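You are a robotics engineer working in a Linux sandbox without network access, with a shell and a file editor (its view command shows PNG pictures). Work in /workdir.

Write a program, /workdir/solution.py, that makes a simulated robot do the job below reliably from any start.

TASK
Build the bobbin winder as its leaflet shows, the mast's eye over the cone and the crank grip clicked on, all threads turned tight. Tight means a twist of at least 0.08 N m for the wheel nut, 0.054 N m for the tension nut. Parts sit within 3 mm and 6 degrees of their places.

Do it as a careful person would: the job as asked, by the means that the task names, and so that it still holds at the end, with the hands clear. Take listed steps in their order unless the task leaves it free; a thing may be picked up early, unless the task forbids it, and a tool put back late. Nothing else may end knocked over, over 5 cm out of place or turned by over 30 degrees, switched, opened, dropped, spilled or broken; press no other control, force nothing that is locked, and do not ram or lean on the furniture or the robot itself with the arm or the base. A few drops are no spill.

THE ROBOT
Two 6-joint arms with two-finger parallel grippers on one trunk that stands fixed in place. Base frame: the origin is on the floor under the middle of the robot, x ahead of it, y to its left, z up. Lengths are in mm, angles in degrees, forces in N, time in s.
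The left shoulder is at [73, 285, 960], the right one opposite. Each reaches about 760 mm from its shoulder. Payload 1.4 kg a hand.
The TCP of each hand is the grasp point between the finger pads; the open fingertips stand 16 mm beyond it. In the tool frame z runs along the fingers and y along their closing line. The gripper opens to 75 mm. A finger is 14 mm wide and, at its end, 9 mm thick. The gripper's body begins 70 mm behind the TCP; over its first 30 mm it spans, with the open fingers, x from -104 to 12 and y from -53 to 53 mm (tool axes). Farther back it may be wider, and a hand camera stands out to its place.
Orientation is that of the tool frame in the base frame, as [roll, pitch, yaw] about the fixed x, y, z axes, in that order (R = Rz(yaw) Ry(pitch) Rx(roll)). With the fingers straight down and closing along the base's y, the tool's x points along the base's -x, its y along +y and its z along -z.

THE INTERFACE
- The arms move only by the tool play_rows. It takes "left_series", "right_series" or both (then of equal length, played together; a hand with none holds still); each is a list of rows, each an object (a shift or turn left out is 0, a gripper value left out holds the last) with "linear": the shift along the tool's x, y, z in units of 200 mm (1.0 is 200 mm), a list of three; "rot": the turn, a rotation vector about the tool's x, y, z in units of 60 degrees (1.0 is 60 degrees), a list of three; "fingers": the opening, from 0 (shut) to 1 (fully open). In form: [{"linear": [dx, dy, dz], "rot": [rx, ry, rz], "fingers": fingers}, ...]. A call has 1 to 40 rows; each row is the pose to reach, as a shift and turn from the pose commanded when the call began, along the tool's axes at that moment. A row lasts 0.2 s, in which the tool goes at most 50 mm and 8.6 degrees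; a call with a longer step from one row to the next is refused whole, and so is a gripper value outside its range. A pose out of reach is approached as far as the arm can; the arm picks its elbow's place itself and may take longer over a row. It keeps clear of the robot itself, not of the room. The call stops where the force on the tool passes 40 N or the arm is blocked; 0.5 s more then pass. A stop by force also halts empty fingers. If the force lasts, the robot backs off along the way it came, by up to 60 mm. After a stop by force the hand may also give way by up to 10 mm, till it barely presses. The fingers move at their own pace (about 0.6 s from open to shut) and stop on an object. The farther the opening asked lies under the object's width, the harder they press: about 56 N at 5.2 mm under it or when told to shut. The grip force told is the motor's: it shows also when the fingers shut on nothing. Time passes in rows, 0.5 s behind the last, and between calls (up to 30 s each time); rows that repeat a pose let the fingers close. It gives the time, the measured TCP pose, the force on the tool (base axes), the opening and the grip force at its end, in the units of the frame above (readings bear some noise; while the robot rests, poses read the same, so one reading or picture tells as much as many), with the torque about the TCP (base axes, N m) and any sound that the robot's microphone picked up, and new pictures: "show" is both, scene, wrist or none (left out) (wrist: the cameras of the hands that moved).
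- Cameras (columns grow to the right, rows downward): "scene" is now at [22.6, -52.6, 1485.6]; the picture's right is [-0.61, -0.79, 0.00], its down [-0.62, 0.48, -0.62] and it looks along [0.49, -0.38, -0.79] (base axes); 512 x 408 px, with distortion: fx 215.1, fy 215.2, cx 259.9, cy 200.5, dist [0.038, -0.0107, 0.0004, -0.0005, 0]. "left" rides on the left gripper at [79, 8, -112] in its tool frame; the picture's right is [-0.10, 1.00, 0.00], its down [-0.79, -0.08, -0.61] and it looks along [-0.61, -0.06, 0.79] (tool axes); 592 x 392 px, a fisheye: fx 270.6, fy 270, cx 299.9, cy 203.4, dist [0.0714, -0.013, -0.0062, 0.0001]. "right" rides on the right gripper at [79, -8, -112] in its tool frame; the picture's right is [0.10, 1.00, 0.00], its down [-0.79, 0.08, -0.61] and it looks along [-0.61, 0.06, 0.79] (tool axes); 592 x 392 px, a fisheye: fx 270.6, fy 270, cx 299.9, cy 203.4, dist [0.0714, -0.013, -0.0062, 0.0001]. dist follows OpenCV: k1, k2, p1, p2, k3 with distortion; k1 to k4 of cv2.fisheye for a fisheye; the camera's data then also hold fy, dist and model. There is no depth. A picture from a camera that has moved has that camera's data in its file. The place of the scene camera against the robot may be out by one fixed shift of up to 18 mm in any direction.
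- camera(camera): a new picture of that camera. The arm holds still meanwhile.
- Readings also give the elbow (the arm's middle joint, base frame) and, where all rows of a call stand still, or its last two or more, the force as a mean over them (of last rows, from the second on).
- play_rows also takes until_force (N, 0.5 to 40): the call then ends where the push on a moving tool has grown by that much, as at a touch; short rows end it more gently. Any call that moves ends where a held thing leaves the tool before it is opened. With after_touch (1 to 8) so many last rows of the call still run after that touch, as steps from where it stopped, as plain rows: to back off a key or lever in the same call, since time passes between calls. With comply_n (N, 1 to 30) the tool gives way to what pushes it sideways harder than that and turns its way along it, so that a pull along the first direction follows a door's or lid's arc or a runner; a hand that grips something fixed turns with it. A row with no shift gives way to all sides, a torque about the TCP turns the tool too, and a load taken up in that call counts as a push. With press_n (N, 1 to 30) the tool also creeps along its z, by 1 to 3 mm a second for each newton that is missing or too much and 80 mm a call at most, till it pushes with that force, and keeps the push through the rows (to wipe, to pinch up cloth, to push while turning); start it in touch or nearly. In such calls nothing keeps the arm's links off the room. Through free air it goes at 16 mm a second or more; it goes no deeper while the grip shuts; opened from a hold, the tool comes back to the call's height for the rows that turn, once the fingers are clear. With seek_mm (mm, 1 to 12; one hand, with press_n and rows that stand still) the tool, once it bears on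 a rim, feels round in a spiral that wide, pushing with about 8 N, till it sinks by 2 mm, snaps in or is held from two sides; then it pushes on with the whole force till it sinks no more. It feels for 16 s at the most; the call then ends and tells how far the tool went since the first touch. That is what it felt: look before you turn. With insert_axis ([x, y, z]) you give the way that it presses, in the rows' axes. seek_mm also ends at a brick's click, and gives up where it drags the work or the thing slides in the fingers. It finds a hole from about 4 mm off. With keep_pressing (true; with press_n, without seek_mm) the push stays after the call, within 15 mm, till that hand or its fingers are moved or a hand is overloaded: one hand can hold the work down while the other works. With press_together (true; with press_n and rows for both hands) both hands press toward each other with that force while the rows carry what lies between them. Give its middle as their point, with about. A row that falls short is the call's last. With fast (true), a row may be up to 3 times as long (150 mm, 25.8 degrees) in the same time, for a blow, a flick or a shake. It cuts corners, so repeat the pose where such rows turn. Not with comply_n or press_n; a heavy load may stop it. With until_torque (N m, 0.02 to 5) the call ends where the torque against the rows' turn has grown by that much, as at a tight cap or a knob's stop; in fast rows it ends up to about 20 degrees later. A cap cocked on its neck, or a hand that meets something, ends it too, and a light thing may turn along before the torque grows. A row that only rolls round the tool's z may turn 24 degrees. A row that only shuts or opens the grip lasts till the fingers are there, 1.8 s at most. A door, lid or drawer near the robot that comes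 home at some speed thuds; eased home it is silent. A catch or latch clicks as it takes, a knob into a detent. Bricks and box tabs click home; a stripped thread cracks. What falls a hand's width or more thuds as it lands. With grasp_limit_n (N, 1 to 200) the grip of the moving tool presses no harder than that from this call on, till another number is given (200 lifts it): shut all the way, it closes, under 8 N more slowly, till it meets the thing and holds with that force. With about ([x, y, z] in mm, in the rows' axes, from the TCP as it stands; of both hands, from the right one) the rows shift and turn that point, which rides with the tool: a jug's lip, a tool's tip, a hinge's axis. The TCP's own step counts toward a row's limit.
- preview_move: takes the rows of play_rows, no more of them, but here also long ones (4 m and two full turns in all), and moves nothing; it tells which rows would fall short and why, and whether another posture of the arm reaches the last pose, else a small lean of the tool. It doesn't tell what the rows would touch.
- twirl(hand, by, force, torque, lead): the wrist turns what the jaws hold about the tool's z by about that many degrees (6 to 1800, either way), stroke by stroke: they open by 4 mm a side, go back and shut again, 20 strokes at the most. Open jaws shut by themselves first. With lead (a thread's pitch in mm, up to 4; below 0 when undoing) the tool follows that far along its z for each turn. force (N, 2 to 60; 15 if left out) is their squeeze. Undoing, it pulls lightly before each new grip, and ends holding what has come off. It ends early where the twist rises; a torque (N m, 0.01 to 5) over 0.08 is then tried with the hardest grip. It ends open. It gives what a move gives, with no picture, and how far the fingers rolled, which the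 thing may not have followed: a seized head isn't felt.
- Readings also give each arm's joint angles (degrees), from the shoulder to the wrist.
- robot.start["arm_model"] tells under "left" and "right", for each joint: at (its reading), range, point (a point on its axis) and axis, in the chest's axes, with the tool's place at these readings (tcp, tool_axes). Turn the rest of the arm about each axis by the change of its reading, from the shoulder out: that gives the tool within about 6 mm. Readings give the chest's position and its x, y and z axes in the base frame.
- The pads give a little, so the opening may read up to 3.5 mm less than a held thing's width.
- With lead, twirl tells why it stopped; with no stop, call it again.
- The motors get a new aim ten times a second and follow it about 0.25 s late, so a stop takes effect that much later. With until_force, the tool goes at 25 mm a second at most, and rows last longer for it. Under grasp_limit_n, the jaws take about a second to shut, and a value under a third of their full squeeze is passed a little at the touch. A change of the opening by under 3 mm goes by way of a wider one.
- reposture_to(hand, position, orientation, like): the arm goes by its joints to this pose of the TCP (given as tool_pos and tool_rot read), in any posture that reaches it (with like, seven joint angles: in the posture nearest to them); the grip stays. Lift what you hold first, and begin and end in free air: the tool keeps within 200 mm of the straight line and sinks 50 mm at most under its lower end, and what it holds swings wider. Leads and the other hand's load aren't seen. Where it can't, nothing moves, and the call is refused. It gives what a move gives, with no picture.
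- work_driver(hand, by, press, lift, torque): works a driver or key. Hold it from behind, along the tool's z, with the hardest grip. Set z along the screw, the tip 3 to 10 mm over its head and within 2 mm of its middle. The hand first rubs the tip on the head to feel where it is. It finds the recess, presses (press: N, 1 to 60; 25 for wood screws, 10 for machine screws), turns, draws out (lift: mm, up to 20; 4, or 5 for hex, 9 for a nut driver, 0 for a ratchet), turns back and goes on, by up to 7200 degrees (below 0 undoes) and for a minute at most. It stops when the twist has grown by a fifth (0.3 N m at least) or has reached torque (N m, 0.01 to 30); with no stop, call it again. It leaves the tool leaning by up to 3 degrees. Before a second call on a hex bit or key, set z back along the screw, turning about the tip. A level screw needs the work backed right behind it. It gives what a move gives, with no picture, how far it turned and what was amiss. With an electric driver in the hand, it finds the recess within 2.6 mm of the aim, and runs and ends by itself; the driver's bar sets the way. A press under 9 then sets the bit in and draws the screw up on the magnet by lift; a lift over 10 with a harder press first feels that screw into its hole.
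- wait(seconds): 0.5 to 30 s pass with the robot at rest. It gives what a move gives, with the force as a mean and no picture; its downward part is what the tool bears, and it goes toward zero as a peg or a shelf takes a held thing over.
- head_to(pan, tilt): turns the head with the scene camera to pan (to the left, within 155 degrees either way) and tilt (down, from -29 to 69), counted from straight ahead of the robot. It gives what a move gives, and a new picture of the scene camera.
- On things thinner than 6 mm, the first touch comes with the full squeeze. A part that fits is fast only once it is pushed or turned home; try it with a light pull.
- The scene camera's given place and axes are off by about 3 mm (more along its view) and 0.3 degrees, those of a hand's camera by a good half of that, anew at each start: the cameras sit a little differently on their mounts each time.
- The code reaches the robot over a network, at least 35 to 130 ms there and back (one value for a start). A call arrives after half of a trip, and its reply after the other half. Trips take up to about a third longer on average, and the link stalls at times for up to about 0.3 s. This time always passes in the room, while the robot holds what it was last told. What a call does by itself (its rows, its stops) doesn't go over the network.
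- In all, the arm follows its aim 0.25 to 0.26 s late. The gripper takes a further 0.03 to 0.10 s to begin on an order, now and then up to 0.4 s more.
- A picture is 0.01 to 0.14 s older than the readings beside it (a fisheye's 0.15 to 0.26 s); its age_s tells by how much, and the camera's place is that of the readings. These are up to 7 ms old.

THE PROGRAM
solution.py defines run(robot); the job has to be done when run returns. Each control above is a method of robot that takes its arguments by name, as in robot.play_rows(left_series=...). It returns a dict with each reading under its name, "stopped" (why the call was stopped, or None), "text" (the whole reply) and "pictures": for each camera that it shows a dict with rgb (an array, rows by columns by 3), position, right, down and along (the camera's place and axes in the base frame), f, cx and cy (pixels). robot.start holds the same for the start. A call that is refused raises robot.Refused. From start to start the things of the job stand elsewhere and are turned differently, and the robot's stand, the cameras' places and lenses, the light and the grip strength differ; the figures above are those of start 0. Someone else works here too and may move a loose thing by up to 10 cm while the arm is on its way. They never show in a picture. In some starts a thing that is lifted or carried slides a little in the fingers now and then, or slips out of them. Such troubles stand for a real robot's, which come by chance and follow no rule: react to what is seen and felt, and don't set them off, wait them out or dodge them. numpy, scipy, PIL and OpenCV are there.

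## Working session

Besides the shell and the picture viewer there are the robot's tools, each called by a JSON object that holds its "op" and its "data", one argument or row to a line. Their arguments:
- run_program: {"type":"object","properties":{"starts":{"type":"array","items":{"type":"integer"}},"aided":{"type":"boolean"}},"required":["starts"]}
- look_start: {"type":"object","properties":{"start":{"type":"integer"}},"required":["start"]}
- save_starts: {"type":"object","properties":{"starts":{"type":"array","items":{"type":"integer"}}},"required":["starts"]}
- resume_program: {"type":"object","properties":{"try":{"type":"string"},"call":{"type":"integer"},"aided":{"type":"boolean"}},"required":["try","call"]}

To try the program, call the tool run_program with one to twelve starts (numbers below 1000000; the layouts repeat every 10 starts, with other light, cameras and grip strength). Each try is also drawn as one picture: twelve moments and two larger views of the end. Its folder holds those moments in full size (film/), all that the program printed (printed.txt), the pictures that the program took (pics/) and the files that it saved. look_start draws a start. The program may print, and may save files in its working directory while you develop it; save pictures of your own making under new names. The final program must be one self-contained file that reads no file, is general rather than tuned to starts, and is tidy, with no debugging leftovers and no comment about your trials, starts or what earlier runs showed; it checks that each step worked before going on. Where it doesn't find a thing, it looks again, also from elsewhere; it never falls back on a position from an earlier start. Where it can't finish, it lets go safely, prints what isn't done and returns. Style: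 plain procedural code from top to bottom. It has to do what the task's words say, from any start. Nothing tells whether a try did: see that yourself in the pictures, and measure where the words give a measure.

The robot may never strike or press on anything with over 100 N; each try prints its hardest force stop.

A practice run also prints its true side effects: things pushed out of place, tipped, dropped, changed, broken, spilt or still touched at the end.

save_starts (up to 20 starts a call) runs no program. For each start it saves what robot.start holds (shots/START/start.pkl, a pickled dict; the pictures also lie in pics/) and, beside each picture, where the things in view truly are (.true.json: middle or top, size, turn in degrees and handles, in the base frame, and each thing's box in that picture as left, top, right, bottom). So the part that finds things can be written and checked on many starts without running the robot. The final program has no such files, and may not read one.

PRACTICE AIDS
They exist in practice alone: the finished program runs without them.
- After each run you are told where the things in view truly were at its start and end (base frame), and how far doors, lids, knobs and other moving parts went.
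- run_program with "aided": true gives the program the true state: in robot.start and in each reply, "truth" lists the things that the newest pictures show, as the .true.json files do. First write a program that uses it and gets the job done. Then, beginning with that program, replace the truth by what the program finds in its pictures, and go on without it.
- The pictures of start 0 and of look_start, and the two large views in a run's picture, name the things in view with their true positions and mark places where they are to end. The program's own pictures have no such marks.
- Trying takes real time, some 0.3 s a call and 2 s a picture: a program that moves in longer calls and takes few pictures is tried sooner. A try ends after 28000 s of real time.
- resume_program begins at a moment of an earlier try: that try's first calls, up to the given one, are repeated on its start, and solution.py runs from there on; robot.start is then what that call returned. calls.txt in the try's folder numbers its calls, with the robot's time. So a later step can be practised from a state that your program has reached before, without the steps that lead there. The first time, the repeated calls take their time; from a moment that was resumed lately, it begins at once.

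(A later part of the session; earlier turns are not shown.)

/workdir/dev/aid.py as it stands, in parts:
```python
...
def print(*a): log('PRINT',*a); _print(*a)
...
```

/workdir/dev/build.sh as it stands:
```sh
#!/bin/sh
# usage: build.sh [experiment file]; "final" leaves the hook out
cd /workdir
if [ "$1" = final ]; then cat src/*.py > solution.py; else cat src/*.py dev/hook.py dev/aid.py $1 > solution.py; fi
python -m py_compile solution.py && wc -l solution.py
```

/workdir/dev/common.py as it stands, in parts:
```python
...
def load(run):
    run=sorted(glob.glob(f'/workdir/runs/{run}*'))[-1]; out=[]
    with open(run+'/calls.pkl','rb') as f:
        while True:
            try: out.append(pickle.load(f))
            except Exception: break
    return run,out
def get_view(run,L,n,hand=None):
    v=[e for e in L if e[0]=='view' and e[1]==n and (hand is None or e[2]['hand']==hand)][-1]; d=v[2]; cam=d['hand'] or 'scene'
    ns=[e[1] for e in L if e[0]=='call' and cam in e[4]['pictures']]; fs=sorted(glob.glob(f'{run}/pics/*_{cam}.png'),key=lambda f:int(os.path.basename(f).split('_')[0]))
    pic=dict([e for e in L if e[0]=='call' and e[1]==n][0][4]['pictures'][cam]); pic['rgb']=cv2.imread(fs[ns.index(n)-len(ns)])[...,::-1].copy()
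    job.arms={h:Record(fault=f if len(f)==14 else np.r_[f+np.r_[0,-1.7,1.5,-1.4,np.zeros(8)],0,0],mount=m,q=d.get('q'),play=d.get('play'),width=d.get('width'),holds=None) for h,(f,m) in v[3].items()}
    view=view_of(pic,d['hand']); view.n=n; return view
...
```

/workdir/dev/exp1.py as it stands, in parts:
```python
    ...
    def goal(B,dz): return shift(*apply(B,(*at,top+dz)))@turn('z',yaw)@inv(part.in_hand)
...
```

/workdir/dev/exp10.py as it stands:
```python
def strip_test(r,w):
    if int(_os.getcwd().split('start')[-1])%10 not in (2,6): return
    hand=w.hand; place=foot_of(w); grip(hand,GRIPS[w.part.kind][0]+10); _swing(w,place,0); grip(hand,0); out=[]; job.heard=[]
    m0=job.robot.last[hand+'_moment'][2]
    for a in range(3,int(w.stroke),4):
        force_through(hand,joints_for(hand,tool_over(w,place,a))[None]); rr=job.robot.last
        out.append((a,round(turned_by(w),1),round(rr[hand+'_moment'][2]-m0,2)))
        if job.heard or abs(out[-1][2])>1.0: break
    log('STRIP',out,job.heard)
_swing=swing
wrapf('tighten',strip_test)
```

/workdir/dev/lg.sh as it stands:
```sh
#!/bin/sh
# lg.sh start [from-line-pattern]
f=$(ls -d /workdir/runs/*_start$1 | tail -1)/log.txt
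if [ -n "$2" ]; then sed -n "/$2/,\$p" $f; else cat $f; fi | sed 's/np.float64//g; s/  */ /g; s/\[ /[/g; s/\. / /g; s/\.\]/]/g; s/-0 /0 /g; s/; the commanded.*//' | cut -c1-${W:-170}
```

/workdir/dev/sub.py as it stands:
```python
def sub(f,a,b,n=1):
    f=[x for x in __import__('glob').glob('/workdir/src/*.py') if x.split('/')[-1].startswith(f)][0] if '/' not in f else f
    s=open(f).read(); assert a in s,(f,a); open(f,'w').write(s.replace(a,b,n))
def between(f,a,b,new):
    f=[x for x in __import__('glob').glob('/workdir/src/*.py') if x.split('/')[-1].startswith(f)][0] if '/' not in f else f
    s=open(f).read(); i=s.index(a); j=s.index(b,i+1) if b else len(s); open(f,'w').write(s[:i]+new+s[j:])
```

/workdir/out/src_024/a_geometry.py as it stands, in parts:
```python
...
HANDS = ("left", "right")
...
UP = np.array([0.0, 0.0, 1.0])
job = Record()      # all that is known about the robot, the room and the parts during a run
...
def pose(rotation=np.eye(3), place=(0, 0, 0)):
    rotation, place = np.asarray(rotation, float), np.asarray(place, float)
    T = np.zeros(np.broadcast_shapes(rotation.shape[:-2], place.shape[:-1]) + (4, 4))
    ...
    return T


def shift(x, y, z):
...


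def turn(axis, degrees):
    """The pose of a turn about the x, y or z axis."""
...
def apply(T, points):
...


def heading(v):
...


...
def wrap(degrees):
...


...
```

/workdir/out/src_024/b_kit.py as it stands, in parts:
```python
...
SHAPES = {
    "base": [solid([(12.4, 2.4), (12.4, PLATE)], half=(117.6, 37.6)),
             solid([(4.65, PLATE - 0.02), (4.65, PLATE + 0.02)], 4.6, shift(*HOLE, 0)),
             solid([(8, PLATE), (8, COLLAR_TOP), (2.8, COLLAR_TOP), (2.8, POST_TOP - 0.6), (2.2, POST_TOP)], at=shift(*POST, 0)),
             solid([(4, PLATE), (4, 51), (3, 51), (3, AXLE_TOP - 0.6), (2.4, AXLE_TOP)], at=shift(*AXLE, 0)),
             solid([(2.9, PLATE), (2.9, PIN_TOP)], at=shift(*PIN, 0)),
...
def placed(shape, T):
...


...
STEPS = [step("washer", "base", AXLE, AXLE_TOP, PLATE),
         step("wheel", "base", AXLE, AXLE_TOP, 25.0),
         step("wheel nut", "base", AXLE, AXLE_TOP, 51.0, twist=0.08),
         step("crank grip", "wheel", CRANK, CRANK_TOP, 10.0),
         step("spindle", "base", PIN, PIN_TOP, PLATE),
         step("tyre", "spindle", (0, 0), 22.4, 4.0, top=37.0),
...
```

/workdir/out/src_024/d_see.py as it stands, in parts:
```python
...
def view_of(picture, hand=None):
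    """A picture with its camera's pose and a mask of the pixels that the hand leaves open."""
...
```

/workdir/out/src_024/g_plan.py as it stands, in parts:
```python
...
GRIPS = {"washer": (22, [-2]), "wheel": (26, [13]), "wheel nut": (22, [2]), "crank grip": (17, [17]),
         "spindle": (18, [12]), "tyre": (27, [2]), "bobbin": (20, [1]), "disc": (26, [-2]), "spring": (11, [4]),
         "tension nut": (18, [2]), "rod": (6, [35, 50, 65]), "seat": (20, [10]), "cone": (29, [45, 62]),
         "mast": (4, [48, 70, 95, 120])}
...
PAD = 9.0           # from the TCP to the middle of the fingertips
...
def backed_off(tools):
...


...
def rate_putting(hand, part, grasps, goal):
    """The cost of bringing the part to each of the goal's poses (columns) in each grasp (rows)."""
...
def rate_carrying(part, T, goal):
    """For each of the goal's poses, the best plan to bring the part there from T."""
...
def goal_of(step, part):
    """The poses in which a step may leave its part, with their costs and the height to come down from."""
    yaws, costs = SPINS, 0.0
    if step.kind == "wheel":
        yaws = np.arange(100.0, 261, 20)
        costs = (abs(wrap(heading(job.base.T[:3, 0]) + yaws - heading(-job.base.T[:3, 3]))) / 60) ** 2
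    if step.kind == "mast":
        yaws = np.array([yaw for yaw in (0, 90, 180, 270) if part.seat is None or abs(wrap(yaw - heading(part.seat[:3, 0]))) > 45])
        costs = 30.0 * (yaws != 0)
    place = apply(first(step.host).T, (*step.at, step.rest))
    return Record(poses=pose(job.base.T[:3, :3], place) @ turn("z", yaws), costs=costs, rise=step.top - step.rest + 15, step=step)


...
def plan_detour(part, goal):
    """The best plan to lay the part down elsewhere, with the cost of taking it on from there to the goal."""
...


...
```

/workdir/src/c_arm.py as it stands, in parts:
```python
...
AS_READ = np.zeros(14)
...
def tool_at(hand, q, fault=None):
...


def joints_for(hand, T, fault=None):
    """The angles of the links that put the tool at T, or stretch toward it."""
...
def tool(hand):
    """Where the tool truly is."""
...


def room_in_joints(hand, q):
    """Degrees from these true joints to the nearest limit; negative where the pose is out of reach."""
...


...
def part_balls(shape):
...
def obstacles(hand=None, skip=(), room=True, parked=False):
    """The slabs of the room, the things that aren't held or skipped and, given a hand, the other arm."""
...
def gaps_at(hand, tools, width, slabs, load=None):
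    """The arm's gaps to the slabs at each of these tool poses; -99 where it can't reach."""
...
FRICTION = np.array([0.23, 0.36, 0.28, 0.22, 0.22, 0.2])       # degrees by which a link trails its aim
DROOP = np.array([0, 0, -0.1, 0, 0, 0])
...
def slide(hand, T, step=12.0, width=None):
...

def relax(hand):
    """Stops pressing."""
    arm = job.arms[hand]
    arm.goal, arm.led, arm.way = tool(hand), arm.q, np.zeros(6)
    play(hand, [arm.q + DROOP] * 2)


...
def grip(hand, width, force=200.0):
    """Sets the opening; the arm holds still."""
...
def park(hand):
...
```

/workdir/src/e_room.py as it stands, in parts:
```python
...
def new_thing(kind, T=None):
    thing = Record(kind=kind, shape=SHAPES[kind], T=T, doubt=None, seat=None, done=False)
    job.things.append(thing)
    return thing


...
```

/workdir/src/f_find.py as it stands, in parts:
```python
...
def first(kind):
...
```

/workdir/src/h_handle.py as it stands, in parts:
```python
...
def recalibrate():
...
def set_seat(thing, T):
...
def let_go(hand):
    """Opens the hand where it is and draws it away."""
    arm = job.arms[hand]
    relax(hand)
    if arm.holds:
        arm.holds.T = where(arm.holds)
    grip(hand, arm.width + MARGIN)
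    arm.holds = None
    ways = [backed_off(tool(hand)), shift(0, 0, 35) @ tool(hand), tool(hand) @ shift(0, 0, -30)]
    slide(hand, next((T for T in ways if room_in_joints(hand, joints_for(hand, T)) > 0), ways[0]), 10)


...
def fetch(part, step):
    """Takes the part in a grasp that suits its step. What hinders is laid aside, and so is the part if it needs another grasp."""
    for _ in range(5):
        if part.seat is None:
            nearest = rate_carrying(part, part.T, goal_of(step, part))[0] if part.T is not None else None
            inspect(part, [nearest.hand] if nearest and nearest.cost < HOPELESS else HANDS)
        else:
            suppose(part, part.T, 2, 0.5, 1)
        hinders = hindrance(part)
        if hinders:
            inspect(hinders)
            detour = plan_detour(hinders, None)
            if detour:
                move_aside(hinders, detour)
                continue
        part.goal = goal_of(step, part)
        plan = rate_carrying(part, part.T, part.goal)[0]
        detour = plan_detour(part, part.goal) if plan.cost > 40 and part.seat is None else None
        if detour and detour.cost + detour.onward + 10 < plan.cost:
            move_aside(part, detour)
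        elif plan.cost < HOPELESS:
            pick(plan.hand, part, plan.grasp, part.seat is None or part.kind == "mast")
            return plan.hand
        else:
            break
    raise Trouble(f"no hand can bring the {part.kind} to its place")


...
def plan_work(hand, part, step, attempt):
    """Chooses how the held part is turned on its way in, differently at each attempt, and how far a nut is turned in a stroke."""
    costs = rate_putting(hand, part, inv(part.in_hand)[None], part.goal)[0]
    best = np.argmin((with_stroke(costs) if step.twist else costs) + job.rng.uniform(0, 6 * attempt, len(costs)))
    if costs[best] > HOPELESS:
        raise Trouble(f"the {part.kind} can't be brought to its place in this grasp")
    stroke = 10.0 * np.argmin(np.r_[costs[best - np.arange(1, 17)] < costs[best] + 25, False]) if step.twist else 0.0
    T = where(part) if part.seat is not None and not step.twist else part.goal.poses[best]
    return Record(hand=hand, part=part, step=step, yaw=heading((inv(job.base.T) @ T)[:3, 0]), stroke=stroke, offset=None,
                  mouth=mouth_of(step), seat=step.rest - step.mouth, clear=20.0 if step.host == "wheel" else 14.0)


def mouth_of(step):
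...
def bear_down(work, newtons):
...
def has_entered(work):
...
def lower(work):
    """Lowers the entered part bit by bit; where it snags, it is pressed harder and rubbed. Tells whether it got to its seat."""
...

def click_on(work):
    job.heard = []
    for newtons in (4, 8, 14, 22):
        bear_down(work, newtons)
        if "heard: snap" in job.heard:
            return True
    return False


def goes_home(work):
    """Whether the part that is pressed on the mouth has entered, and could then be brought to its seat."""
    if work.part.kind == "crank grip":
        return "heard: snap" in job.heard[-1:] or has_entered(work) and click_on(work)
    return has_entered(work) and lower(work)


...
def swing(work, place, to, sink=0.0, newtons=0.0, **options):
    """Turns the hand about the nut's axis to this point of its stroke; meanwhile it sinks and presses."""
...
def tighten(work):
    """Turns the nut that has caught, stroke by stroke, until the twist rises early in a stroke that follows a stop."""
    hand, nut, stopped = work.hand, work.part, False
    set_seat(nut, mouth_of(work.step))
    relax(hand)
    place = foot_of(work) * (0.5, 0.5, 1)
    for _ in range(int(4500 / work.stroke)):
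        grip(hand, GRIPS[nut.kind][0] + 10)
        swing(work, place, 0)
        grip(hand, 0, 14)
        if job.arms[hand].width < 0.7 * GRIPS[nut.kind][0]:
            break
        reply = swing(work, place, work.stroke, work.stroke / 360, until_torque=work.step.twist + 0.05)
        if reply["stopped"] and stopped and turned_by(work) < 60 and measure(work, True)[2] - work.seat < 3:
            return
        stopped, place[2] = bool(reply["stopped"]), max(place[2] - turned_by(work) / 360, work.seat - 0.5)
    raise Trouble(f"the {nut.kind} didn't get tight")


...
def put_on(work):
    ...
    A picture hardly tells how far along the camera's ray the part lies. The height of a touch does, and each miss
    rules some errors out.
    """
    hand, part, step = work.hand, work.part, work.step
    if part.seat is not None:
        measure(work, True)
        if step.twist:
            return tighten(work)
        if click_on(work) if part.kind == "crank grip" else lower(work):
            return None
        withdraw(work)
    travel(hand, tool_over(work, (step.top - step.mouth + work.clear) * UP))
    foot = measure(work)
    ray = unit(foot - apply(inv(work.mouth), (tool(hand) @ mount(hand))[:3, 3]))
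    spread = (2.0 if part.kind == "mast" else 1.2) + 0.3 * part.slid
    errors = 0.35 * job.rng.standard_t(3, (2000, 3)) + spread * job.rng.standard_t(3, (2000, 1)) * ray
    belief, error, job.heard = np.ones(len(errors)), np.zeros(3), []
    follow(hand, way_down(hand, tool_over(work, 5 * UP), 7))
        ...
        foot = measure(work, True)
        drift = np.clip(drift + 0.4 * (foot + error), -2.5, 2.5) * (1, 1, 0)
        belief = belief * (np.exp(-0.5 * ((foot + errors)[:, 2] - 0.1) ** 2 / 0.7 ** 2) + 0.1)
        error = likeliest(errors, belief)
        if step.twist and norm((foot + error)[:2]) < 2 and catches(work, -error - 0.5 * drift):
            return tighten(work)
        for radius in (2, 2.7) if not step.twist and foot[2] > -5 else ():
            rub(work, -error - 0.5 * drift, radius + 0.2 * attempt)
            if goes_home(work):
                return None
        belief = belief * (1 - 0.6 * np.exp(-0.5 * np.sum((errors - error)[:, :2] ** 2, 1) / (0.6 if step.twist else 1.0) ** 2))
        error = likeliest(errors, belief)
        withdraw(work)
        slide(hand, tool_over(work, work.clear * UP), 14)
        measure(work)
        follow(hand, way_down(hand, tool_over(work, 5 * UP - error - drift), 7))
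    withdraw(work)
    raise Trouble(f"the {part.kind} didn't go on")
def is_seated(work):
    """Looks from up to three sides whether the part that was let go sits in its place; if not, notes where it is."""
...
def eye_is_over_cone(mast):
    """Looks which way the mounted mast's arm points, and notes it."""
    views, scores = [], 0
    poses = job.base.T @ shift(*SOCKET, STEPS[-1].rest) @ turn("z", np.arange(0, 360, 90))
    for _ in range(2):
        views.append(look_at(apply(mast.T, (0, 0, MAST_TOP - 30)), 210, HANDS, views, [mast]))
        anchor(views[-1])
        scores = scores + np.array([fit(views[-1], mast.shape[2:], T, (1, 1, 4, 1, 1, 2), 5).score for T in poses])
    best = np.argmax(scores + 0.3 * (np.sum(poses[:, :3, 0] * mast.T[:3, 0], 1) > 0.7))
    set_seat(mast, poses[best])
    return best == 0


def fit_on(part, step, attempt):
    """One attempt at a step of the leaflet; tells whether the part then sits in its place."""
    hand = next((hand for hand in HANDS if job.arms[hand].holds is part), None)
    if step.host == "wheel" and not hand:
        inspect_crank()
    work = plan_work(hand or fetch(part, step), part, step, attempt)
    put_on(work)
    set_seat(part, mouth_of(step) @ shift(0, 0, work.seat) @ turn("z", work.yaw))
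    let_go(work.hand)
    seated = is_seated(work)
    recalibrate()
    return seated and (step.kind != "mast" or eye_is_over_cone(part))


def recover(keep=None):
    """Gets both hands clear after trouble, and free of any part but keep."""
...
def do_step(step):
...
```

```bash
cd /workdir; python - <<'E'
exec(open('dev/sub.py').read())
sub('g','''if part.seat is None or abs(wrap(yaw - heading(part.seat[:3, 0]))) > 45])''','''if yaw not in part.wrong_yaws[-1:]])''')
sub('e','seat=None, done=False)','seat=None, done=False, wrong_yaws=[])')
sub('h','''        part.goal = goal_of(step, part)
        plan = rate_carrying(part, part.T, part.goal)[0]
        detour = plan_detour(part, part.goal) if''','''        goal = goal_of(step, part)
        plan = rate_carrying(part, part.T, goal)[0]
        detour = plan_detour(part, goal) if''')
sub('h','''    costs = rate_putting(hand, part, inv(part.in_hand)[None], part.goal)[0]
''','''    goal = goal_of(step, part)
    costs = rate_putting(hand, part, inv(part.in_hand)[None], goal)[0]
''')
sub('h','''    stroke = 10.0 * np.argmin(np.r_[costs[best - np.arange(1, 17)] < costs[best] + 25, False]) if step.twist else 0.0''',
'''    stroke = 10.0 * max(np.argmin(np.r_[costs[best - np.arange(1, 17)] < costs[best] + 25, False]), 4) if step.twist else 0.0''')
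sub('h','else part.goal.poses[best]','else goal.poses[best]')
sub('h','''    set_seat(mast, poses[best])
    return best == 0''','''    set_seat(mast, poses[best])
    mast.wrong_yaws += [90 * best] if best else []
    return best == 0''')
sub('h','''    set_seat(nut, mouth_of(work.step))
    relax(hand)''','''    relax(hand)''')
sub('h','''        grip(hand, GRIPS[nut.kind][0] + 10)
        swing(work, place, 0)''','''        set_seat(nut, mouth_of(work.step) @ shift(0, 0, place[2]))
        grip(hand, GRIPS[nut.kind][0] + 10)
        swing(work, place, 0)''')
sub('h','''    ways = [backed_off(tool(hand)), shift(0, 0, 35) @ tool(hand), tool(hand) @ shift(0, 0, -30)]
    slide(hand, next((T for T in ways if room_in_joints(hand, joints_for(hand, T)) > 0), ways[0]), 10)''',
'''    ways = np.array([backed_off(tool(hand)), tool(hand) @ shift(0, 0, -30), shift(0, 0, 35) @ tool(hand)])
    slide(hand, ways[np.argmax(np.minimum(gaps_at(hand, ways, arm.width, obstacles(hand)).min(-1), 1))], 10)''')
sub('h','''def click_on(work):
    job.heard = []
    for newtons in (4, 8, 14, 22):
        bear_down(work, newtons)
        if "heard: snap" in job.heard:
            return True
    return False


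def goes_home(work):
    """Whether the part that is pressed on the mouth has entered, and could then be brought to its seat."""
    if work.part.kind == "crank grip":
        return "heard: snap" in job.heard[-1:] or has_entered(work) and click_on(work)
    return has_entered(work) and lower(work)
''','''def has_clicked():
    return [sound for sound in job.heard if sound in ("heard: snap", "heard: pop")][-1:] == ["heard: snap"]


def click_on(work):
    """Presses the crank grip until it clicks; the wheel may have turned along."""
    for newtons in (4, 8, 14, 22):
        bear_down(work, newtons)
        if has_clicked():
            foot, wheel = measure(work, True), first("wheel")
            set_seat(wheel, wheel.T @ turn("z", heading(apply(inv(wheel.T) @ mouth_of(work.step), foot))))
            return True
    return False


def goes_home(work):
    """Whether the part that is pressed on the mouth has entered, and could then be brought to its seat."""
    return has_entered(work) and (click_on if work.part.kind == "crank grip" else lower)(work)
''')
sub('h','''        if click_on(work) if part.kind == "crank grip" else lower(work):
''','''        if goes_home(work):
''')
sub('h','''    seated = is_seated(work)
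    recalibrate()''','''    if step.kind == "crank grip" and has_clicked():
        return True
    seated = is_seated(work) and step.kind != "crank grip"
    recalibrate()''')
E
cat > dev/mock.py <<'E'
"""shape test of the handling code with a robot that follows exactly and fits that always agree"""
exec(open('/workdir/dev/common.py').read())
run_,L=load(sys.argv[1]); v0=get_view(run_,L,[e[1] for e in L if e[0]=='view' and e[2]['hand']][3])
ck=sorted(glob.glob(run_+'/ckpt*'),key=lambda f:int(f.split('_')[-1][:-4]))[0]
st,truth=pickle.load(open(ck,'rb')); vars(job).update(st); job.rng=np.random.default_rng(0); job.things=[t for t in job.things]
for t in job.things: t.shape=SHAPES[t.kind]; t.done=False; t.wrong_yaws=[]
class R:
    Refused=KeyError; n=0; tq=0; w={'left':75,'right':75}; pics=0
    def play_rows(s,**k):
        s.n+=1; r={'text':'','stopped':None}
        for h,a in job.arms.items():
            f=k.get(h+'_series',[{}])[-1].get('fingers')
            if f is not None:
                near=a.holds or min((t for t in job.things if t.kind in GRIPS and t.T is not None),key=lambda t:norm(part_balls(placed(t.shape,t.T))[:,:3]-apply(tool(h),(0,0,PAD)),axis=1).min()+(20*t.done))
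                s.w[h]=75*f if f else GRIPS[near.kind][0]
            r[h+'_tool_rot']=Rotation.from_matrix(a.aim[:3,:3]).as_euler('xyz',degrees=True); r[h+'_tool_pos']=a.aim[:3,3]; r[h+'_grip_width']=s.w[h]
            if a.holds and a.holds.kind=='crank grip': r['text']='heard: snap'
        if 'until_torque' in k: s.tq+=1; r['stopped']='twist' if s.tq%6>3 else None
        return r
job.robot=R()
def look(hand):
    job.robot.pics+=1; return view_of(dict(rgb=v0.rgb,position=(0,0,0),right=(1,0,0),down=(0,1,0),along=(0,0,1),**v0.lens),hand)
def fit(view,shape,T,spread,search=0.,cover=(),guesses=None): return Record(T=T,info=np.eye(6),score=.9,count=200,view=view)
def likeness(t,k): return np.ones(t.shape[:-1])
def turn_to_crank(*a): return True
def inspect_mast(m,h): return True
def calibrate(): pass
_c=catches
def catches(w,m): _c(w,m); return True
_tb=turned_by
def turned_by(w): return _tb(w)*(0.2 if sys._getframe(1).f_code.co_name=='tighten' else 1)
_me=measure
def measure(w,t=False):
    f=_me(w,t); return f-[0,0,20] if sys._getframe(1).f_code.co_name=='tighten' else f
_p=pick
def pick(hand,part,G,lift=True): print('  pick',part.kind,hand,end=''); _p(hand,part,G,lift)
for step in STEPS:
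    t=time.time(); do_step(step); print(' |',step.kind,job.robot.n,job.robot.pics,f'{time.time()-t:.0f}s')
recover(); [park(h) for h in HANDS]
E
time python dev/mock.py 024_start64
```

```text
  pick washer leftTrying the washer again: the washer didn't go on
Trying the washer again: the washer didn't go on
  pick washer leftTrying the washer again: the washer can't be brought to its place in this grasp
Trying the washer again: the washer can't be brought to its place in this grasp
  pick washer leftTrying the washer again: the washer can't be brought to its place in this grasp
Trying the washer again: the washer can't be brought to its place in this grasp
  pick washer leftTrying the washer again: the washer can't be brought to its place in this grasp
Trying the washer again: the washer can't be brought to its place in this graspTraceback (most recent call last):
  File "/workdir/dev/mock.py", line 38, in <module>
    t=time.time(); do_step(step); print(' |',step.kind,job.robot.n,job.robot.pics,f'{time.time()-t:.0f}s')
                   ~~~~~~~^^^^^^
  File "/workdir/src/h_handle.py", line 550, in do_step
    raise Trouble(f"the {step.kind} could not be fitted")
Trouble: the washer could not be fitted

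real	0m8.670s
user	0m10.191s
sys	0m0.252s
```

```bash
cd /workdir; python - <<'E'
s=open('dev/mock.py').read()
s=s.replace("r[h+'_tool_rot']=Rotation.from_matrix(a.aim[:3,:3]).as_euler('xyz',degrees=True); r[h+'_tool_pos']=a.aim[:3,3];",
"A=a.aim if h+'_series' not in k or 'linear' not in k[h+'_series'][0] else tool_at(h,joints_for(h,a.aim,AS_READ)-DROOP-FRICTION*a.way,AS_READ); A=s.A.setdefault(h,A) if h+'_series' not in k or 'linear' not in k[h+'_series'][0] else A; s.A[h]=A\n            r[h+'_tool_rot']=Rotation.from_matrix(A[:3,:3]).as_euler('xyz',degrees=True); r[h+'_tool_pos']=A[:3,3];")
s=s.replace("pics=0","pics=0; A={}")
s=s.replace("for step in STEPS:","""_y=loaded
def loaded(hand,tools,point,forces): return joints_for(hand,pose(place=forces*2*UP*(sys._getframe(2).f_code.co_name not in('pick','lay_down','catches')))@tools)
for step in STEPS:""")
open('dev/mock.py','w').write(s)
E
time python dev/mock.py 024_start64
```

```text
  pick washer left | washer 17 8 2s
  pick mast right  pick wheel left | wheel 49 21 4s
  pick wheel nut left | wheel nut 85 32 2s
  pick crank grip left | crank grip 98 40 1s
  pick spindle left | spindle 113 49 2s
  pick tyre left | tyre 127 57 2s
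  pick bobbin left | bobbin 140 65 2s
  pick disc left | disc 155 73 2s
  pick disc left | disc 170 81 2s
  pick spring left | spring 184 89 1s
  pick tension nut left | tension nut 224 100 1s
  pick rod left | rod 237 108 1s
  pick seat left | seat 257 116 2s
  pick cone left | cone 278 130 1s
  pick mast left  pick mast left | mast 308 143 13s
real	0m36.753s
user	0m47.029s
sys	0m0.619s
```

```bash
cd /workdir; dev/build.sh dev/exp10.py
```

```text
2340 solution.py
```

{"op": "run_program", "data": {
  "starts": [70,72,74,76,78],
  "aided": true
}}

```text
start 70: the program ran to its end; ended at 2998 s after 1256 calls; force stops 0; side effects: none; picture: runs/025_start70/film.png
truly, at the start (base frame, mm): winder base middle [572.0, -241.0, 772.0], turned -82.0 degrees; thrust washer middle [402.0, -104.0, 755.0], turned -80.0 degrees; drive wheel middle [468.0, -608.0, 753.0], turned 116.0 degrees; winder spindle middle [496.0, -476.0, 758.0], turned 66.0 degrees; rubber tyre middle [407.0, -299.0, 744.0], turned -126.0 degrees; plastic bobbin middle [342.0, -234.0, 746.0], turned -16.0 degrees; tension disc middle [412.0, -163.0, 755.0], turned -80.0 degrees; tension disc middle [422.0, -222.0, 755.0], turned -80.0 degrees; tension spring middle [383.0, -387.0, 748.0], turned 47.0 degrees; cone rod middle [589.0, -444.0, 788.0], turned -81.0 degrees; cone seat middle [356.0, -513.0, 754.0], turned 75.0 degrees; winding cone middle [280.0, -401.0, 788.0], turned 39.0 degrees; thread mast middle [524.0, -548.0, 748.0], turned 77.0 degrees; wheel nut middle [424.0, -436.0, 745.0], turned 25.0 degrees; crank grip middle [459.0, -349.0, 757.0], turned 119.0 degrees; tension nut middle [296.0, -256.0, 745.0], turned -93.0 degrees
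truly, at the end (base frame, mm): winder base middle [572.0, -241.0, 772.0], turned -82.0 degrees; thrust washer middle [579.0, -292.0, 763.0], turned -102.0 degrees; drive wheel middle [579.0, -292.0, 778.0], turned -138.0 degrees; plastic bobbin middle [588.0, -347.0, 788.0], turned -35.0 degrees; tension disc middle [544.0, -220.0, 780.0], turned -48.0 degrees; cone seat middle [553.0, -147.0, 774.0], turned -179.0 degrees; winding cone middle [552.0, -148.0, 812.0], turned 109.0 degrees; thread mast middle [572.0, -170.0, 824.0], turned -82.0 degrees; wheel nut middle [579.0, -292.0, 797.0], turned -74.0 degrees; crank grip middle [558.0, -268.0, 792.0], turned 88.0 degrees; tension nut middle [543.0, -220.0, 803.0], turned 42.0 degrees; rivet post middle [340.0, 150.0, 752.0], turned -90.0 degrees; rivet post middle [340.0, 102.0, 752.0], turned -90.0 degrees; dome nut middle [400.0, 150.0, 746.0], turned -90.0 degrees; disc board middle [412.0, -163.0, 746.0], turned -80.0 degrees; stiffener strip middle [485.0, 375.0, 754.0], turned -90.0 degrees
Trying the seat again: the seat didn't go on
Trying the seat again: the seat didn't go on
Trying the seat again: the seat didn't go on
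Trying the seat again: the seat didn't go on
Trying the mast again: the mast isn't where it was
Trying the mast again: the fingers missed the mast
Trying the mast again: the mast isn't where it was
Trying the mast again: the fingers missed the mast
Trying the mast again: the mast isn't where it was
Trying the mast again: the mast isn't where it was
Trying the mast again: the mast isn't where it was
Not done (the mast could not be fitted): mast

start 72: the program ran to its end; ended at 2615 s after 1203 calls; force stops 0; side effects: none; picture: runs/025_start72/film.png
truly, at the start (base frame, mm): winder base middle [544.0, 168.0, 772.0], turned 141.0 degrees; thrust washer middle [368.0, 122.0, 755.0], turned -43.0 degrees; drive wheel middle [632.0, -73.0, 753.0], turned -133.0 degrees; winder spindle middle [456.0, -102.0, 758.0], turned -34.0 degrees; rubber tyre middle [388.0, -8.0, 744.0], turned -118.0 degrees; plastic bobbin middle [293.0, 42.0, 746.0], turned 127.0 degrees; tension disc middle [411.0, 81.0, 755.0], turned -43.0 degrees; tension disc middle [455.0, 39.0, 755.0], turned -43.0 degrees; tension spring middle [475.0, 104.0, 748.0], turned 170.0 degrees; cone rod middle [690.0, 64.0, 788.0], turned -41.0 degrees; cone seat middle [540.0, -34.0, 754.0], turned 119.0 degrees; winding cone middle [526.0, -196.0, 788.0], turned 33.0 degrees; thread mast middle [692.0, -200.0, 748.0], turned 101.0 degrees; wheel nut middle [445.0, -36.0, 745.0], turned -64.0 degrees; crank grip middle [335.0, 221.0, 757.0], turned 14.0 degrees; tension nut middle [658.0, -183.0, 745.0], turned -73.0 degrees
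truly, at the end (base frame, mm): winder base middle [544.0, 169.0, 772.0], turned 141.0 degrees; drive wheel middle [503.0, 201.0, 778.0], turned -40.0 degrees; winder spindle middle [460.0, 237.0, 779.0], turned -26.0 degrees; rubber tyre middle [460.0, 237.0, 769.0], turned -121.0 degrees; plastic bobbin middle [460.0, 237.0, 788.0], turned 144.0 degrees; tension disc middle [580.0, 172.0, 780.0], turned -29.0 degrees; cone rod middle [621.0, 113.0, 788.0], turned -30.0 degrees; cone seat middle [621.0, 113.0, 774.0], turned 150.0 degrees; winding cone middle [481.0, -90.0, 788.0], turned 34.0 degrees; thread mast middle [417.0, -86.0, 714.0], turned -75.0 degrees; wheel nut middle [504.0, 201.0, 797.0], turned 165.0 degrees; crank grip middle [483.0, 177.0, 792.0], turned 81.0 degrees; tension nut middle [579.0, 172.0, 803.0], turned 136.0 degrees; ring saddle middle [205.0, 325.0, 757.0], turned -45.0 degrees; ring saddle middle [269.0, 262.0, 757.0], turned -45.0 degrees; strap ring middle [244.0, 364.0, 755.0], turned -45.0 degrees
Trying the spring again: the spring didn't go on
The left hand didn't get clear: the left arm can't reach that far
Trying the spring again: the spring can't be brought to its place in this grasp
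Trying the cone again: the base isn't where it was
Trying the cone again: the base isn't where it was
Trying the cone again: the base isn't where it was
Trying the cone again: the base isn't where it was
Trying the cone again: the base isn't where it was
Trying the cone again: the base isn't where it was
Trying the cone again: the base isn't where it was
Trying the cone again: the base isn't where it was
Not done (the cone could not be fitted): cone, mast

start 74: the program ran to its end; ended at 2869 s after 1314 calls; force stops 0; side effects: none; picture: runs/025_start74/film.png
truly, at the start (base frame, mm): winder base middle [552.0, 203.0, 772.0], turned -48.0 degrees; thrust washer middle [338.0, 206.0, 755.0], turned -45.0 degrees; drive wheel middle [575.0, -41.0, 753.0], turned 77.0 degrees; winder spindle middle [356.0, 59.0, 758.0], turned -127.0 degrees; rubber tyre middle [393.0, 295.0, 744.0], turned -150.0 degrees; plastic bobbin middle [313.0, 82.0, 746.0], turned 162.0 degrees; tension disc middle [380.0, 163.0, 755.0], turned -45.0 degrees; tension disc middle [423.0, 121.0, 755.0], turned -45.0 degrees; tension spring middle [551.0, -161.0, 748.0], turned -141.0 degrees; cone rod middle [681.0, 81.0, 788.0], turned -39.0 degrees; cone seat middle [497.0, 51.0, 754.0], turned 132.0 degrees; winding cone middle [619.0, -138.0, 788.0], turned 131.0 degrees; thread mast middle [664.0, -70.0, 749.0], turned 81.0 degrees; wheel nut middle [258.0, 188.0, 745.0], turned 70.0 degrees; crank grip middle [430.0, 194.0, 757.0], turned -174.0 degrees; tension nut middle [663.0, 16.0, 745.0], turned -163.0 degrees
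truly, at the end (base frame, mm): winder base middle [552.0, 202.0, 772.0], turned -48.0 degrees; drive wheel middle [586.0, 164.0, 778.0], turned 148.0 degrees; winder spindle middle [624.0, 123.0, 779.0], turned -102.0 degrees; rubber tyre middle [624.0, 123.0, 769.0], turned 167.0 degrees; plastic bobbin middle [624.0, 123.0, 788.0], turned -170.0 degrees; tension disc middle [517.0, 205.0, 780.0], turned -48.0 degrees; cone seat middle [484.0, 269.0, 774.0], turned 160.0 degrees; winding cone middle [484.0, 268.0, 812.0], turned 113.0 degrees; thread mast middle [473.0, -111.0, 748.0], turned 35.0 degrees; wheel nut middle [587.0, 164.0, 797.0], turned -32.0 degrees; crank grip middle [603.0, 191.0, 792.0], turned -155.0 degrees; tension nut middle [516.0, 204.0, 803.0], turned 46.0 degrees; ring saddle middle [233.0, 368.0, 757.0], turned -45.0 degrees; dome nut middle [208.0, 287.0, 746.0], turned -45.0 degrees; strap ring middle [272.0, 406.0, 755.0], turned -45.0 degrees; fittings board middle [241.0, 438.0, 746.0], turned -45.0 degrees
Trying the wheel nut again: the fingers missed the wheel nut
Trying the tension nut again: the tension nut didn't get tight
Trying the cone again: the cone didn't go on
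Trying the cone again: the cone didn't go on
Trying the mast again: the base isn't where it was
Trying the mast again: the base isn't where it was
Trying the mast again: the base isn't where it was
Trying the mast again: the base isn't where it was
Trying the mast again: the base isn't where it was
Trying the mast again: the base isn't where it was
Trying the mast again: the base isn't where it was
Trying the mast again: the base isn't where it was
Not done (the mast could not be fitted): mast

start 76: the program ran to its end; ended at 2763 s after 1289 calls; force stops 0; side effects: none; picture: runs/025_start76/film.png
truly, at the start (base frame, mm): winder base middle [432.0, 217.0, 772.0], turned -50.0 degrees; thrust washer middle [252.0, 123.0, 755.0], turned -81.0 degrees; drive wheel middle [531.0, -44.0, 753.0], turned 117.0 degrees; winder spindle middle [371.0, -124.0, 758.0], turned -7.0 degrees; rubber tyre middle [249.0, 266.0, 744.0], turned -25.0 degrees; plastic bobbin middle [344.0, -71.0, 746.0], turned 146.0 degrees; tension disc middle [262.0, 64.0, 755.0], turned -81.0 degrees; tension disc middle [271.0, 5.0, 755.0], turned -81.0 degrees; tension spring middle [433.0, -165.0, 748.0], turned 29.0 degrees; cone rod middle [584.0, 90.0, 788.0], turned -46.0 degrees; cone seat middle [701.0, -28.0, 754.0], turned -160.0 degrees; winding cone middle [534.0, -212.0, 788.0], turned 8.0 degrees; thread mast middle [680.0, -105.0, 750.0], turned -49.0 degrees; wheel nut middle [438.0, 75.0, 745.0], turned -21.0 degrees; crank grip middle [366.0, 145.0, 757.0], turned 0.0 degrees; tension nut middle [411.0, -38.0, 745.0], turned -139.0 degrees
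truly, at the end (base frame, mm): winder base middle [432.0, 217.0, 772.0], turned -50.0 degrees; drive wheel middle [465.0, 177.0, 778.0], turned -143.0 degrees; winder spindle middle [501.0, 135.0, 779.0], turned -10.0 degrees; rubber tyre middle [501.0, 135.0, 769.0], turned 1.0 degrees; plastic bobbin middle [501.0, 135.0, 788.0], turned 164.0 degrees; tension disc middle [397.0, 219.0, 775.0], turned -32.0 degrees; tension disc middle [397.0, 219.0, 780.0], turned -18.0 degrees; tension spring middle [396.0, 219.0, 790.0], turned 64.0 degrees; cone seat middle [367.0, 286.0, 774.0], turned -133.0 degrees; winding cone middle [368.0, 286.0, 812.0], turned 38.0 degrees; thread mast middle [475.0, -115.0, 748.0], turned 56.0 degrees; wheel nut middle [465.0, 177.0, 797.0], turned -100.0 degrees; crank grip middle [446.0, 203.0, 792.0], turned -23.0 degrees; tension nut middle [396.0, 220.0, 803.0], turned 39.0 degrees; strap ring middle [202.0, 336.0, 755.0], turned -45.0 degrees; ring saddle middle [163.0, 297.0, 757.0], turned -45.0 degrees
Trying the seat again: the fingers missed the mast
Trying the cone again: the base isn't where it was
Trying the cone again: the base isn't where it was
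Trying the cone again: the cone didn't go on
Trying the cone again: the cone didn't go on
Trying the mast again: the base isn't where it was
Trying the mast again: the base isn't where it was
Trying the mast again: the base isn't where it was
Trying the mast again: the base isn't where it was
Trying the mast again: the base isn't where it was
Trying the mast again: the base isn't where it was
Trying the mast again: the base isn't where it was
Trying the mast again: the base isn't where it was
Not done (the mast could not be fitted): mast

start 78: the program ran to its end; ended at 3236 s after 1480 calls; force stops 0; side effects: none; picture: runs/025_start78/film.png
truly, at the start (base frame, mm): winder base middle [523.0, 51.0, 772.0], turned -35.0 degrees; thrust washer middle [325.0, 85.0, 755.0], turned -45.0 degrees; drive wheel middle [540.0, -182.0, 753.0], turned -48.0 degrees; winder spindle middle [264.0, 121.0, 758.0], turned 173.0 degrees; rubber tyre middle [302.0, -31.0, 744.0], turned 124.0 degrees; plastic bobbin middle [523.0, -289.0, 746.0], turned -155.0 degrees; tension disc middle [368.0, 42.0, 755.0], turned -45.0 degrees; tension disc middle [410.0, 0.0, 755.0], turned -45.0 degrees; tension spring middle [347.0, -106.0, 748.0], turned -52.0 degrees; cone rod middle [696.0, -54.0, 788.0], turned -59.0 degrees; cone seat middle [426.0, 216.0, 754.0], turned 157.0 degrees; winding cone middle [583.0, -265.0, 788.0], turned -67.0 degrees; thread mast middle [655.0, -100.0, 764.0], turned 22.0 degrees; wheel nut middle [393.0, -123.0, 745.0], turned -121.0 degrees; crank grip middle [472.0, -73.0, 757.0], turned 88.0 degrees; tension nut middle [291.0, 176.0, 745.0], turned 112.0 degrees
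truly, at the end (base frame, mm): winder base middle [523.0, 51.0, 772.0], turned -35.0 degrees; drive wheel middle [566.0, 22.0, 778.0], turned -67.0 degrees; winder spindle middle [611.0, -11.0, 779.0], turned -148.0 degrees; rubber tyre middle [611.0, -10.0, 769.0], turned 147.0 degrees; plastic bobbin middle [611.0, -11.0, 788.0], turned -134.0 degrees; tension disc middle [489.0, 46.0, 780.0], turned -45.0 degrees; cone seat middle [443.0, 103.0, 774.0], turned 137.0 degrees; winding cone middle [444.0, 104.0, 812.0], turned -67.0 degrees; thread mast middle [473.0, 102.0, 824.0], turned -35.0 degrees; wheel nut middle [566.0, 21.0, 797.0], turned 94.0 degrees; crank grip middle [536.0, 9.0, 792.0], turned 88.0 degrees; tension nut middle [488.0, 45.0, 803.0], turned -42.0 degrees; strap ring middle [209.0, 329.0, 755.0], turned -45.0 degrees; ring saddle middle [170.0, 290.0, 757.0], turned -45.0 degrees; strap ring middle [272.0, 265.0, 755.0], turned -45.0 degrees; leather washer middle [244.0, 364.0, 755.0], turned -45.0 degrees
Trying the spindle again: the left arm can't reach that far
The left hand didn't get clear: the left arm can't reach that far
Trying the tyre again: the left arm can't reach that far
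The left hand didn't get clear: the left arm can't reach that far
Trying the tyre again: the left arm can't reach that far
The left hand didn't get clear: the left arm can't reach that far
Trying the seat again: the seat didn't go on
Trying the seat again: the seat didn't go on
Trying the seat again: the seat didn't go on
Trying the seat again: the seat didn't go on
Trying the cone again: the cone didn't go on
Trying the cone again: the cone didn't go on
Trying the mast again: the mast has left the hand
Trying the mast again: something holds the right arm back
Trying the mast again: something holds the right arm back
Trying the mast again: something holds the right arm back
Trying the mast again: something holds the right arm back
Trying the mast again: something holds the right arm back
Trying the mast again: something holds the right arm back
Trying the mast again: something holds the right arm back
Not done (the mast could not be fitted): mast
```

```bash
cd /workdir; for s in 70 72 74 76 78; do echo == $s; dev/lg.sh $s | grep -E "STEP|RESULT|END" | sed 's/RESULT/R/; s/STEP/S/' | awk '/ S /{printf "%s%s %s%s; ",$1,$2,$4,$5} /END/{print}' | cut -c1-700; done; dev/lg.sh 72 | grep STRIP; W=900 dev/lg.sh 72 | grep STRIP;  W=900 dev/lg.sh 76 | grep STRIP
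```

```text
== 70
[53130] washer0; [79174] wheel0; [114239] wheelnut; [198472] crankgrip; [222512] spindle0; [259586] tyre0; [303688] bobbin0; [328732] disc0; [356788] disc0; [383838] spring0; [411890] tensionnut; [5021134] rod0; [5311193] seat0; [6311451] seat1; [7271692] seat2; [8321974] seat3; [9302241] seat4; [10362520] cone0; [10802592] mast0; [11532766] mast1; [11662796] mast2; [11852836] mast3; [11982866] mast4; [12152903] mast5; [12282932] mast6; [12412962] mast7; [1256 2998] END cpu 261.05
== 72
[53129] washer0; [80170] wheel0; [115233] wheelnut; [237495] crankgrip; [258530] spindle0; [283578] tyre0; [331694] bobbin0; [352726] disc0; [381782] disc0; [415842] spring0; [7381684] spring1; [7491704] spring2; [7721743] tensionnut; [9172061] rod0; [9532127] seat0; [10402313] cone0; [10682368] cone1; [10812392] cone2; [11092444] cone3; [11222468] cone4; [11472511] cone5; [11602534] cone6; [11882586] cone7; [1203 2615] END cpu 174.47
== 74
[52128] washer0; [80181] wheel0; [137287] wheelnut; [149311] wheelnut; [248555] crankgrip; [274598] spindle0; [406927] tyre0; [5251230] bobbin0; [5481276] disc0; [5811336] disc0; [6051374] spring0; [6311424] tensionnut; [7831888] tensionnut; [8041918] rod0; [8391994] seat0; [8672047] cone0; [9802225] cone1; [10802376] cone2; [11232450] cone3; [11472494] mast0; [11692542] mast1; [11822571] mast2; [12142644] mast3; [12272674] mast4; [12602745] mast5; [12732776] mast6; [12992834] mast7; [1314 2869] END cpu 238.33
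== 76
[58161] washer0; [84207] wheel0; [111260] wheelnut; [235532] crankgrip; [258572] spindle0; [291634] tyre0; [327710] bobbin0; [350749] disc0; [398857] disc0; [425913] spring0; [458991] tensionnut; [5971300] rod0; [6201342] seat0; [6531414] seat1; [8221846] cone0; [8411893] cone1; [8561930] cone2; [9632103] cone3; [10562249] cone4; [11012320] mast0; [11502444] mast1; [11632474] mast2; [11952544] mast3; [12082574] mast4; [12302628] mast5; [12432658] mast6; [12742728] mast7; [1289 2763] END cpu 257.87
== 78
[48114] washer0; [111243] wheel0; [136286] wheelnut; [248543] crankgrip; [270581] spindle0; [298648] spindle1; [320696] tyre0; [346752] tyre1; [370817] tyre2; [414934] bobbin0; [438980] disc0; [4651034] disc0; [4891075] spring0; [5161131] tensionnut; [5971358] rod0; [6321426] seat0; [7311660] seat1; [8291919] seat2; [9302192] seat3; [10522502] seat4; [10822549] cone0; [11832702] cone1; [12792850] cone2; [13412940] mast0; [14173117] mast1; [14363163] mast2; [14433174] mast3; [14503185] mast4; [14573196] mast5; [14643207] mast6; [14713218] mast7; [1480 3236] END cpu 267.36
[233 491] STRIP [(3, (0.9), 0.38), (7, (2.6), 0.75), (11, (6.4), 0.7), (15, (10.8), 0.6), (19, (15.2), 0.48), (23, (19.8), 0.43), (27, (24.8), 0.3), (31, (29.3), 0.18), (
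[913 2057] STRIP [(3, (1.6), 0.02), (7, (5.1), 0.2), (11, (9.0), 0.19), (15, (12.9), 0.12), (19, (17.4), 0.05), (23, (21.5), -0.08), (27, (25.2), 0.1), (31, (28.0), 0.34)
[233 491] STRIP [(3, (0.9), 0.38), (7, (2.6), 0.75), (11, (6.4), 0.7), (15, (10.8), 0.6), (19, (15.2), 0.48), (23, (19.8), 0.43), (27, (24.8), 0.3), (31, (29.3), 0.18), (35, (33.6), 0.15), (39, (36.4), 0.41), (43, (39.0), 0.64), (47, (41.5), 0.85), (51, (45.4), 0.82), (55, (49.9), 0.74), (59, (54.8), 0.66), (63, (59.2), 0.54), (67, (63.6), 0.46), (71, (68.5), 0.34), (75, (73.2), 0.19), (79, (78.0), 0.2), (83, (80.6), 0.32), (87, (83.3), 0.56), (91, (86.1), 0.78), (95, (89.4), 0.86), (99, (94.0), 0.75), (103, (98.5), 0.67), (107, (103.4), 0.56), (111, (107.4), 0.48), (115, (112.4), 0.35), (119, (116.8), 0.24), (123, (121.9), 0.09), (127, (125.1), 0.27), (131, (127.9), 0.55), (135, (130.4), 0.73), (139, (133.6), 0.88), (143, (138.4), 0.76), (147, (142.6), 0.65), (151, (147.1), 0.59), (155, (151.5), 0.52), (159, (156.5), 0.4)] []
[913 2057] STRIP [(3, (1.6), 0.02), (7, (5.1), 0.2), (11, (9.0), 0.19), (15, (12.9), 0.12), (19, (17.4), 0.05), (23, (21.5), -0.08), (27, (25.2), 0.1), (31, (28.0), 0.34), (35, (31.4), 0.48), (39, (35.2), 0.53), (43, (39.2), 0.41), (47, (43.5), 0.39), (51, (47.7), 0.34), (55, (52.0), 0.24), (59, (56.6), 0.16), (63, (61.0), 0.09), (67, (65.7), 0.01), (71, (69.3), 0.06), (75, (72.3), 0.26), (79, (75.3), 0.45), (83, (79.1), 0.44), (87, (83.3), 0.45), (91, (87.9), 0.41), (95, (91.6), 0.3), (99, (96.3), 0.22), (103, (100.8), 0.19), (107, (105.2), 0.11), (111, (109.7), 0.01), (115, (113.6), 0.0), (119, (116.8), 0.3), (123, (119.8), 0.48), (127, (123.8), 0.45)] []
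[231 528] STRIP [(3, (1.1), 0.19), (7, (5.1), 0.28), (11, (7.3), 0.59), (15, (11.5), 0.48), (19, (15.6), 0.38), (23, (20.4), 0.27), (27, (24.6), 0.18), (31, (29.7), 0.08), (35, (34.1), 0.01), (39, (37.4), 0.24), (43, (40.0), 0.4), (47, (42.6), 0.65), (51, (45.9), 0.72), (55, (50.3), 0.63), (59, (55.3), 0.58), (63, (59.6), 0.44), (67, (64.1), 0.3), (71, (68.8), 0.25), (75, (73.7), 0.12), (79, (78.1), -0.03), (83, (81.5), 0.11), (87, (84.2), 0.39), (91, (86.7), 0.5), (95, (89.8), 0.75), (99, (94.4), 0.64), (103, (98.9), 0.54), (107, (103.6), 0.45), (111, (108.0), 0.38), (115, (112.7), 0.24), (119, (117.3), 0.19), (123, (121.9), 0.02), (127, (126.0), 0.11), (131, (128.9), 0.28), (135, (131.2), 0.57), (139, (134.1), 0.74), (143, (138.3), 0.65), (147, (143.0), 0.55), (151, (147.2), 0.51), (155, (151.7), 0.35), (159, (156.5), 0.3)] []
[593 1295] STRIP [(3, (1.5), 0.28), (7, (5.4), 0.24), (11, (9.3), 0.16), (15, (14.1), 0.06), (19, (18.4), 0.0), (23, (23.0), -0.08), (27, (26.6), 0.05), (31, (29.6), 0.23), (35, (32.3), 0.38), (39, (35.7), 0.45), (43, (39.9), 0.4), (47, (44.5), 0.32), (51, (49.2), 0.25), (55, (53.4), 0.15), (59, (57.8), 0.08), (63, (62.5), 0.03), (67, (67.0), -0.05), (71, (70.6), 0.01), (75, (73.6), 0.14), (79, (76.6), 0.35), (83, (79.8), 0.44), (87, (84.1), 0.35), (91, (88.5), 0.35), (95, (92.7), 0.29), (99, (97.2), 0.21), (103, (101.7), 0.15), (107, (106.3), 0.04), (111, (110.8), -0.07), (115, (115.0), -0.05), (119, (118.0), 0.05), (123, (121.1), 0.31), (127, (123.9), 0.42), (131, (128.0), 0.41), (135, (132.8), 0.31), (139, (136.5), 0.31), (143, (141.2), 0.19), (147, (145.7), 0.16), (151, (150.1), 0.05), (155, (154.8), -0.01), (159, (158.9), -0.1)] []
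```

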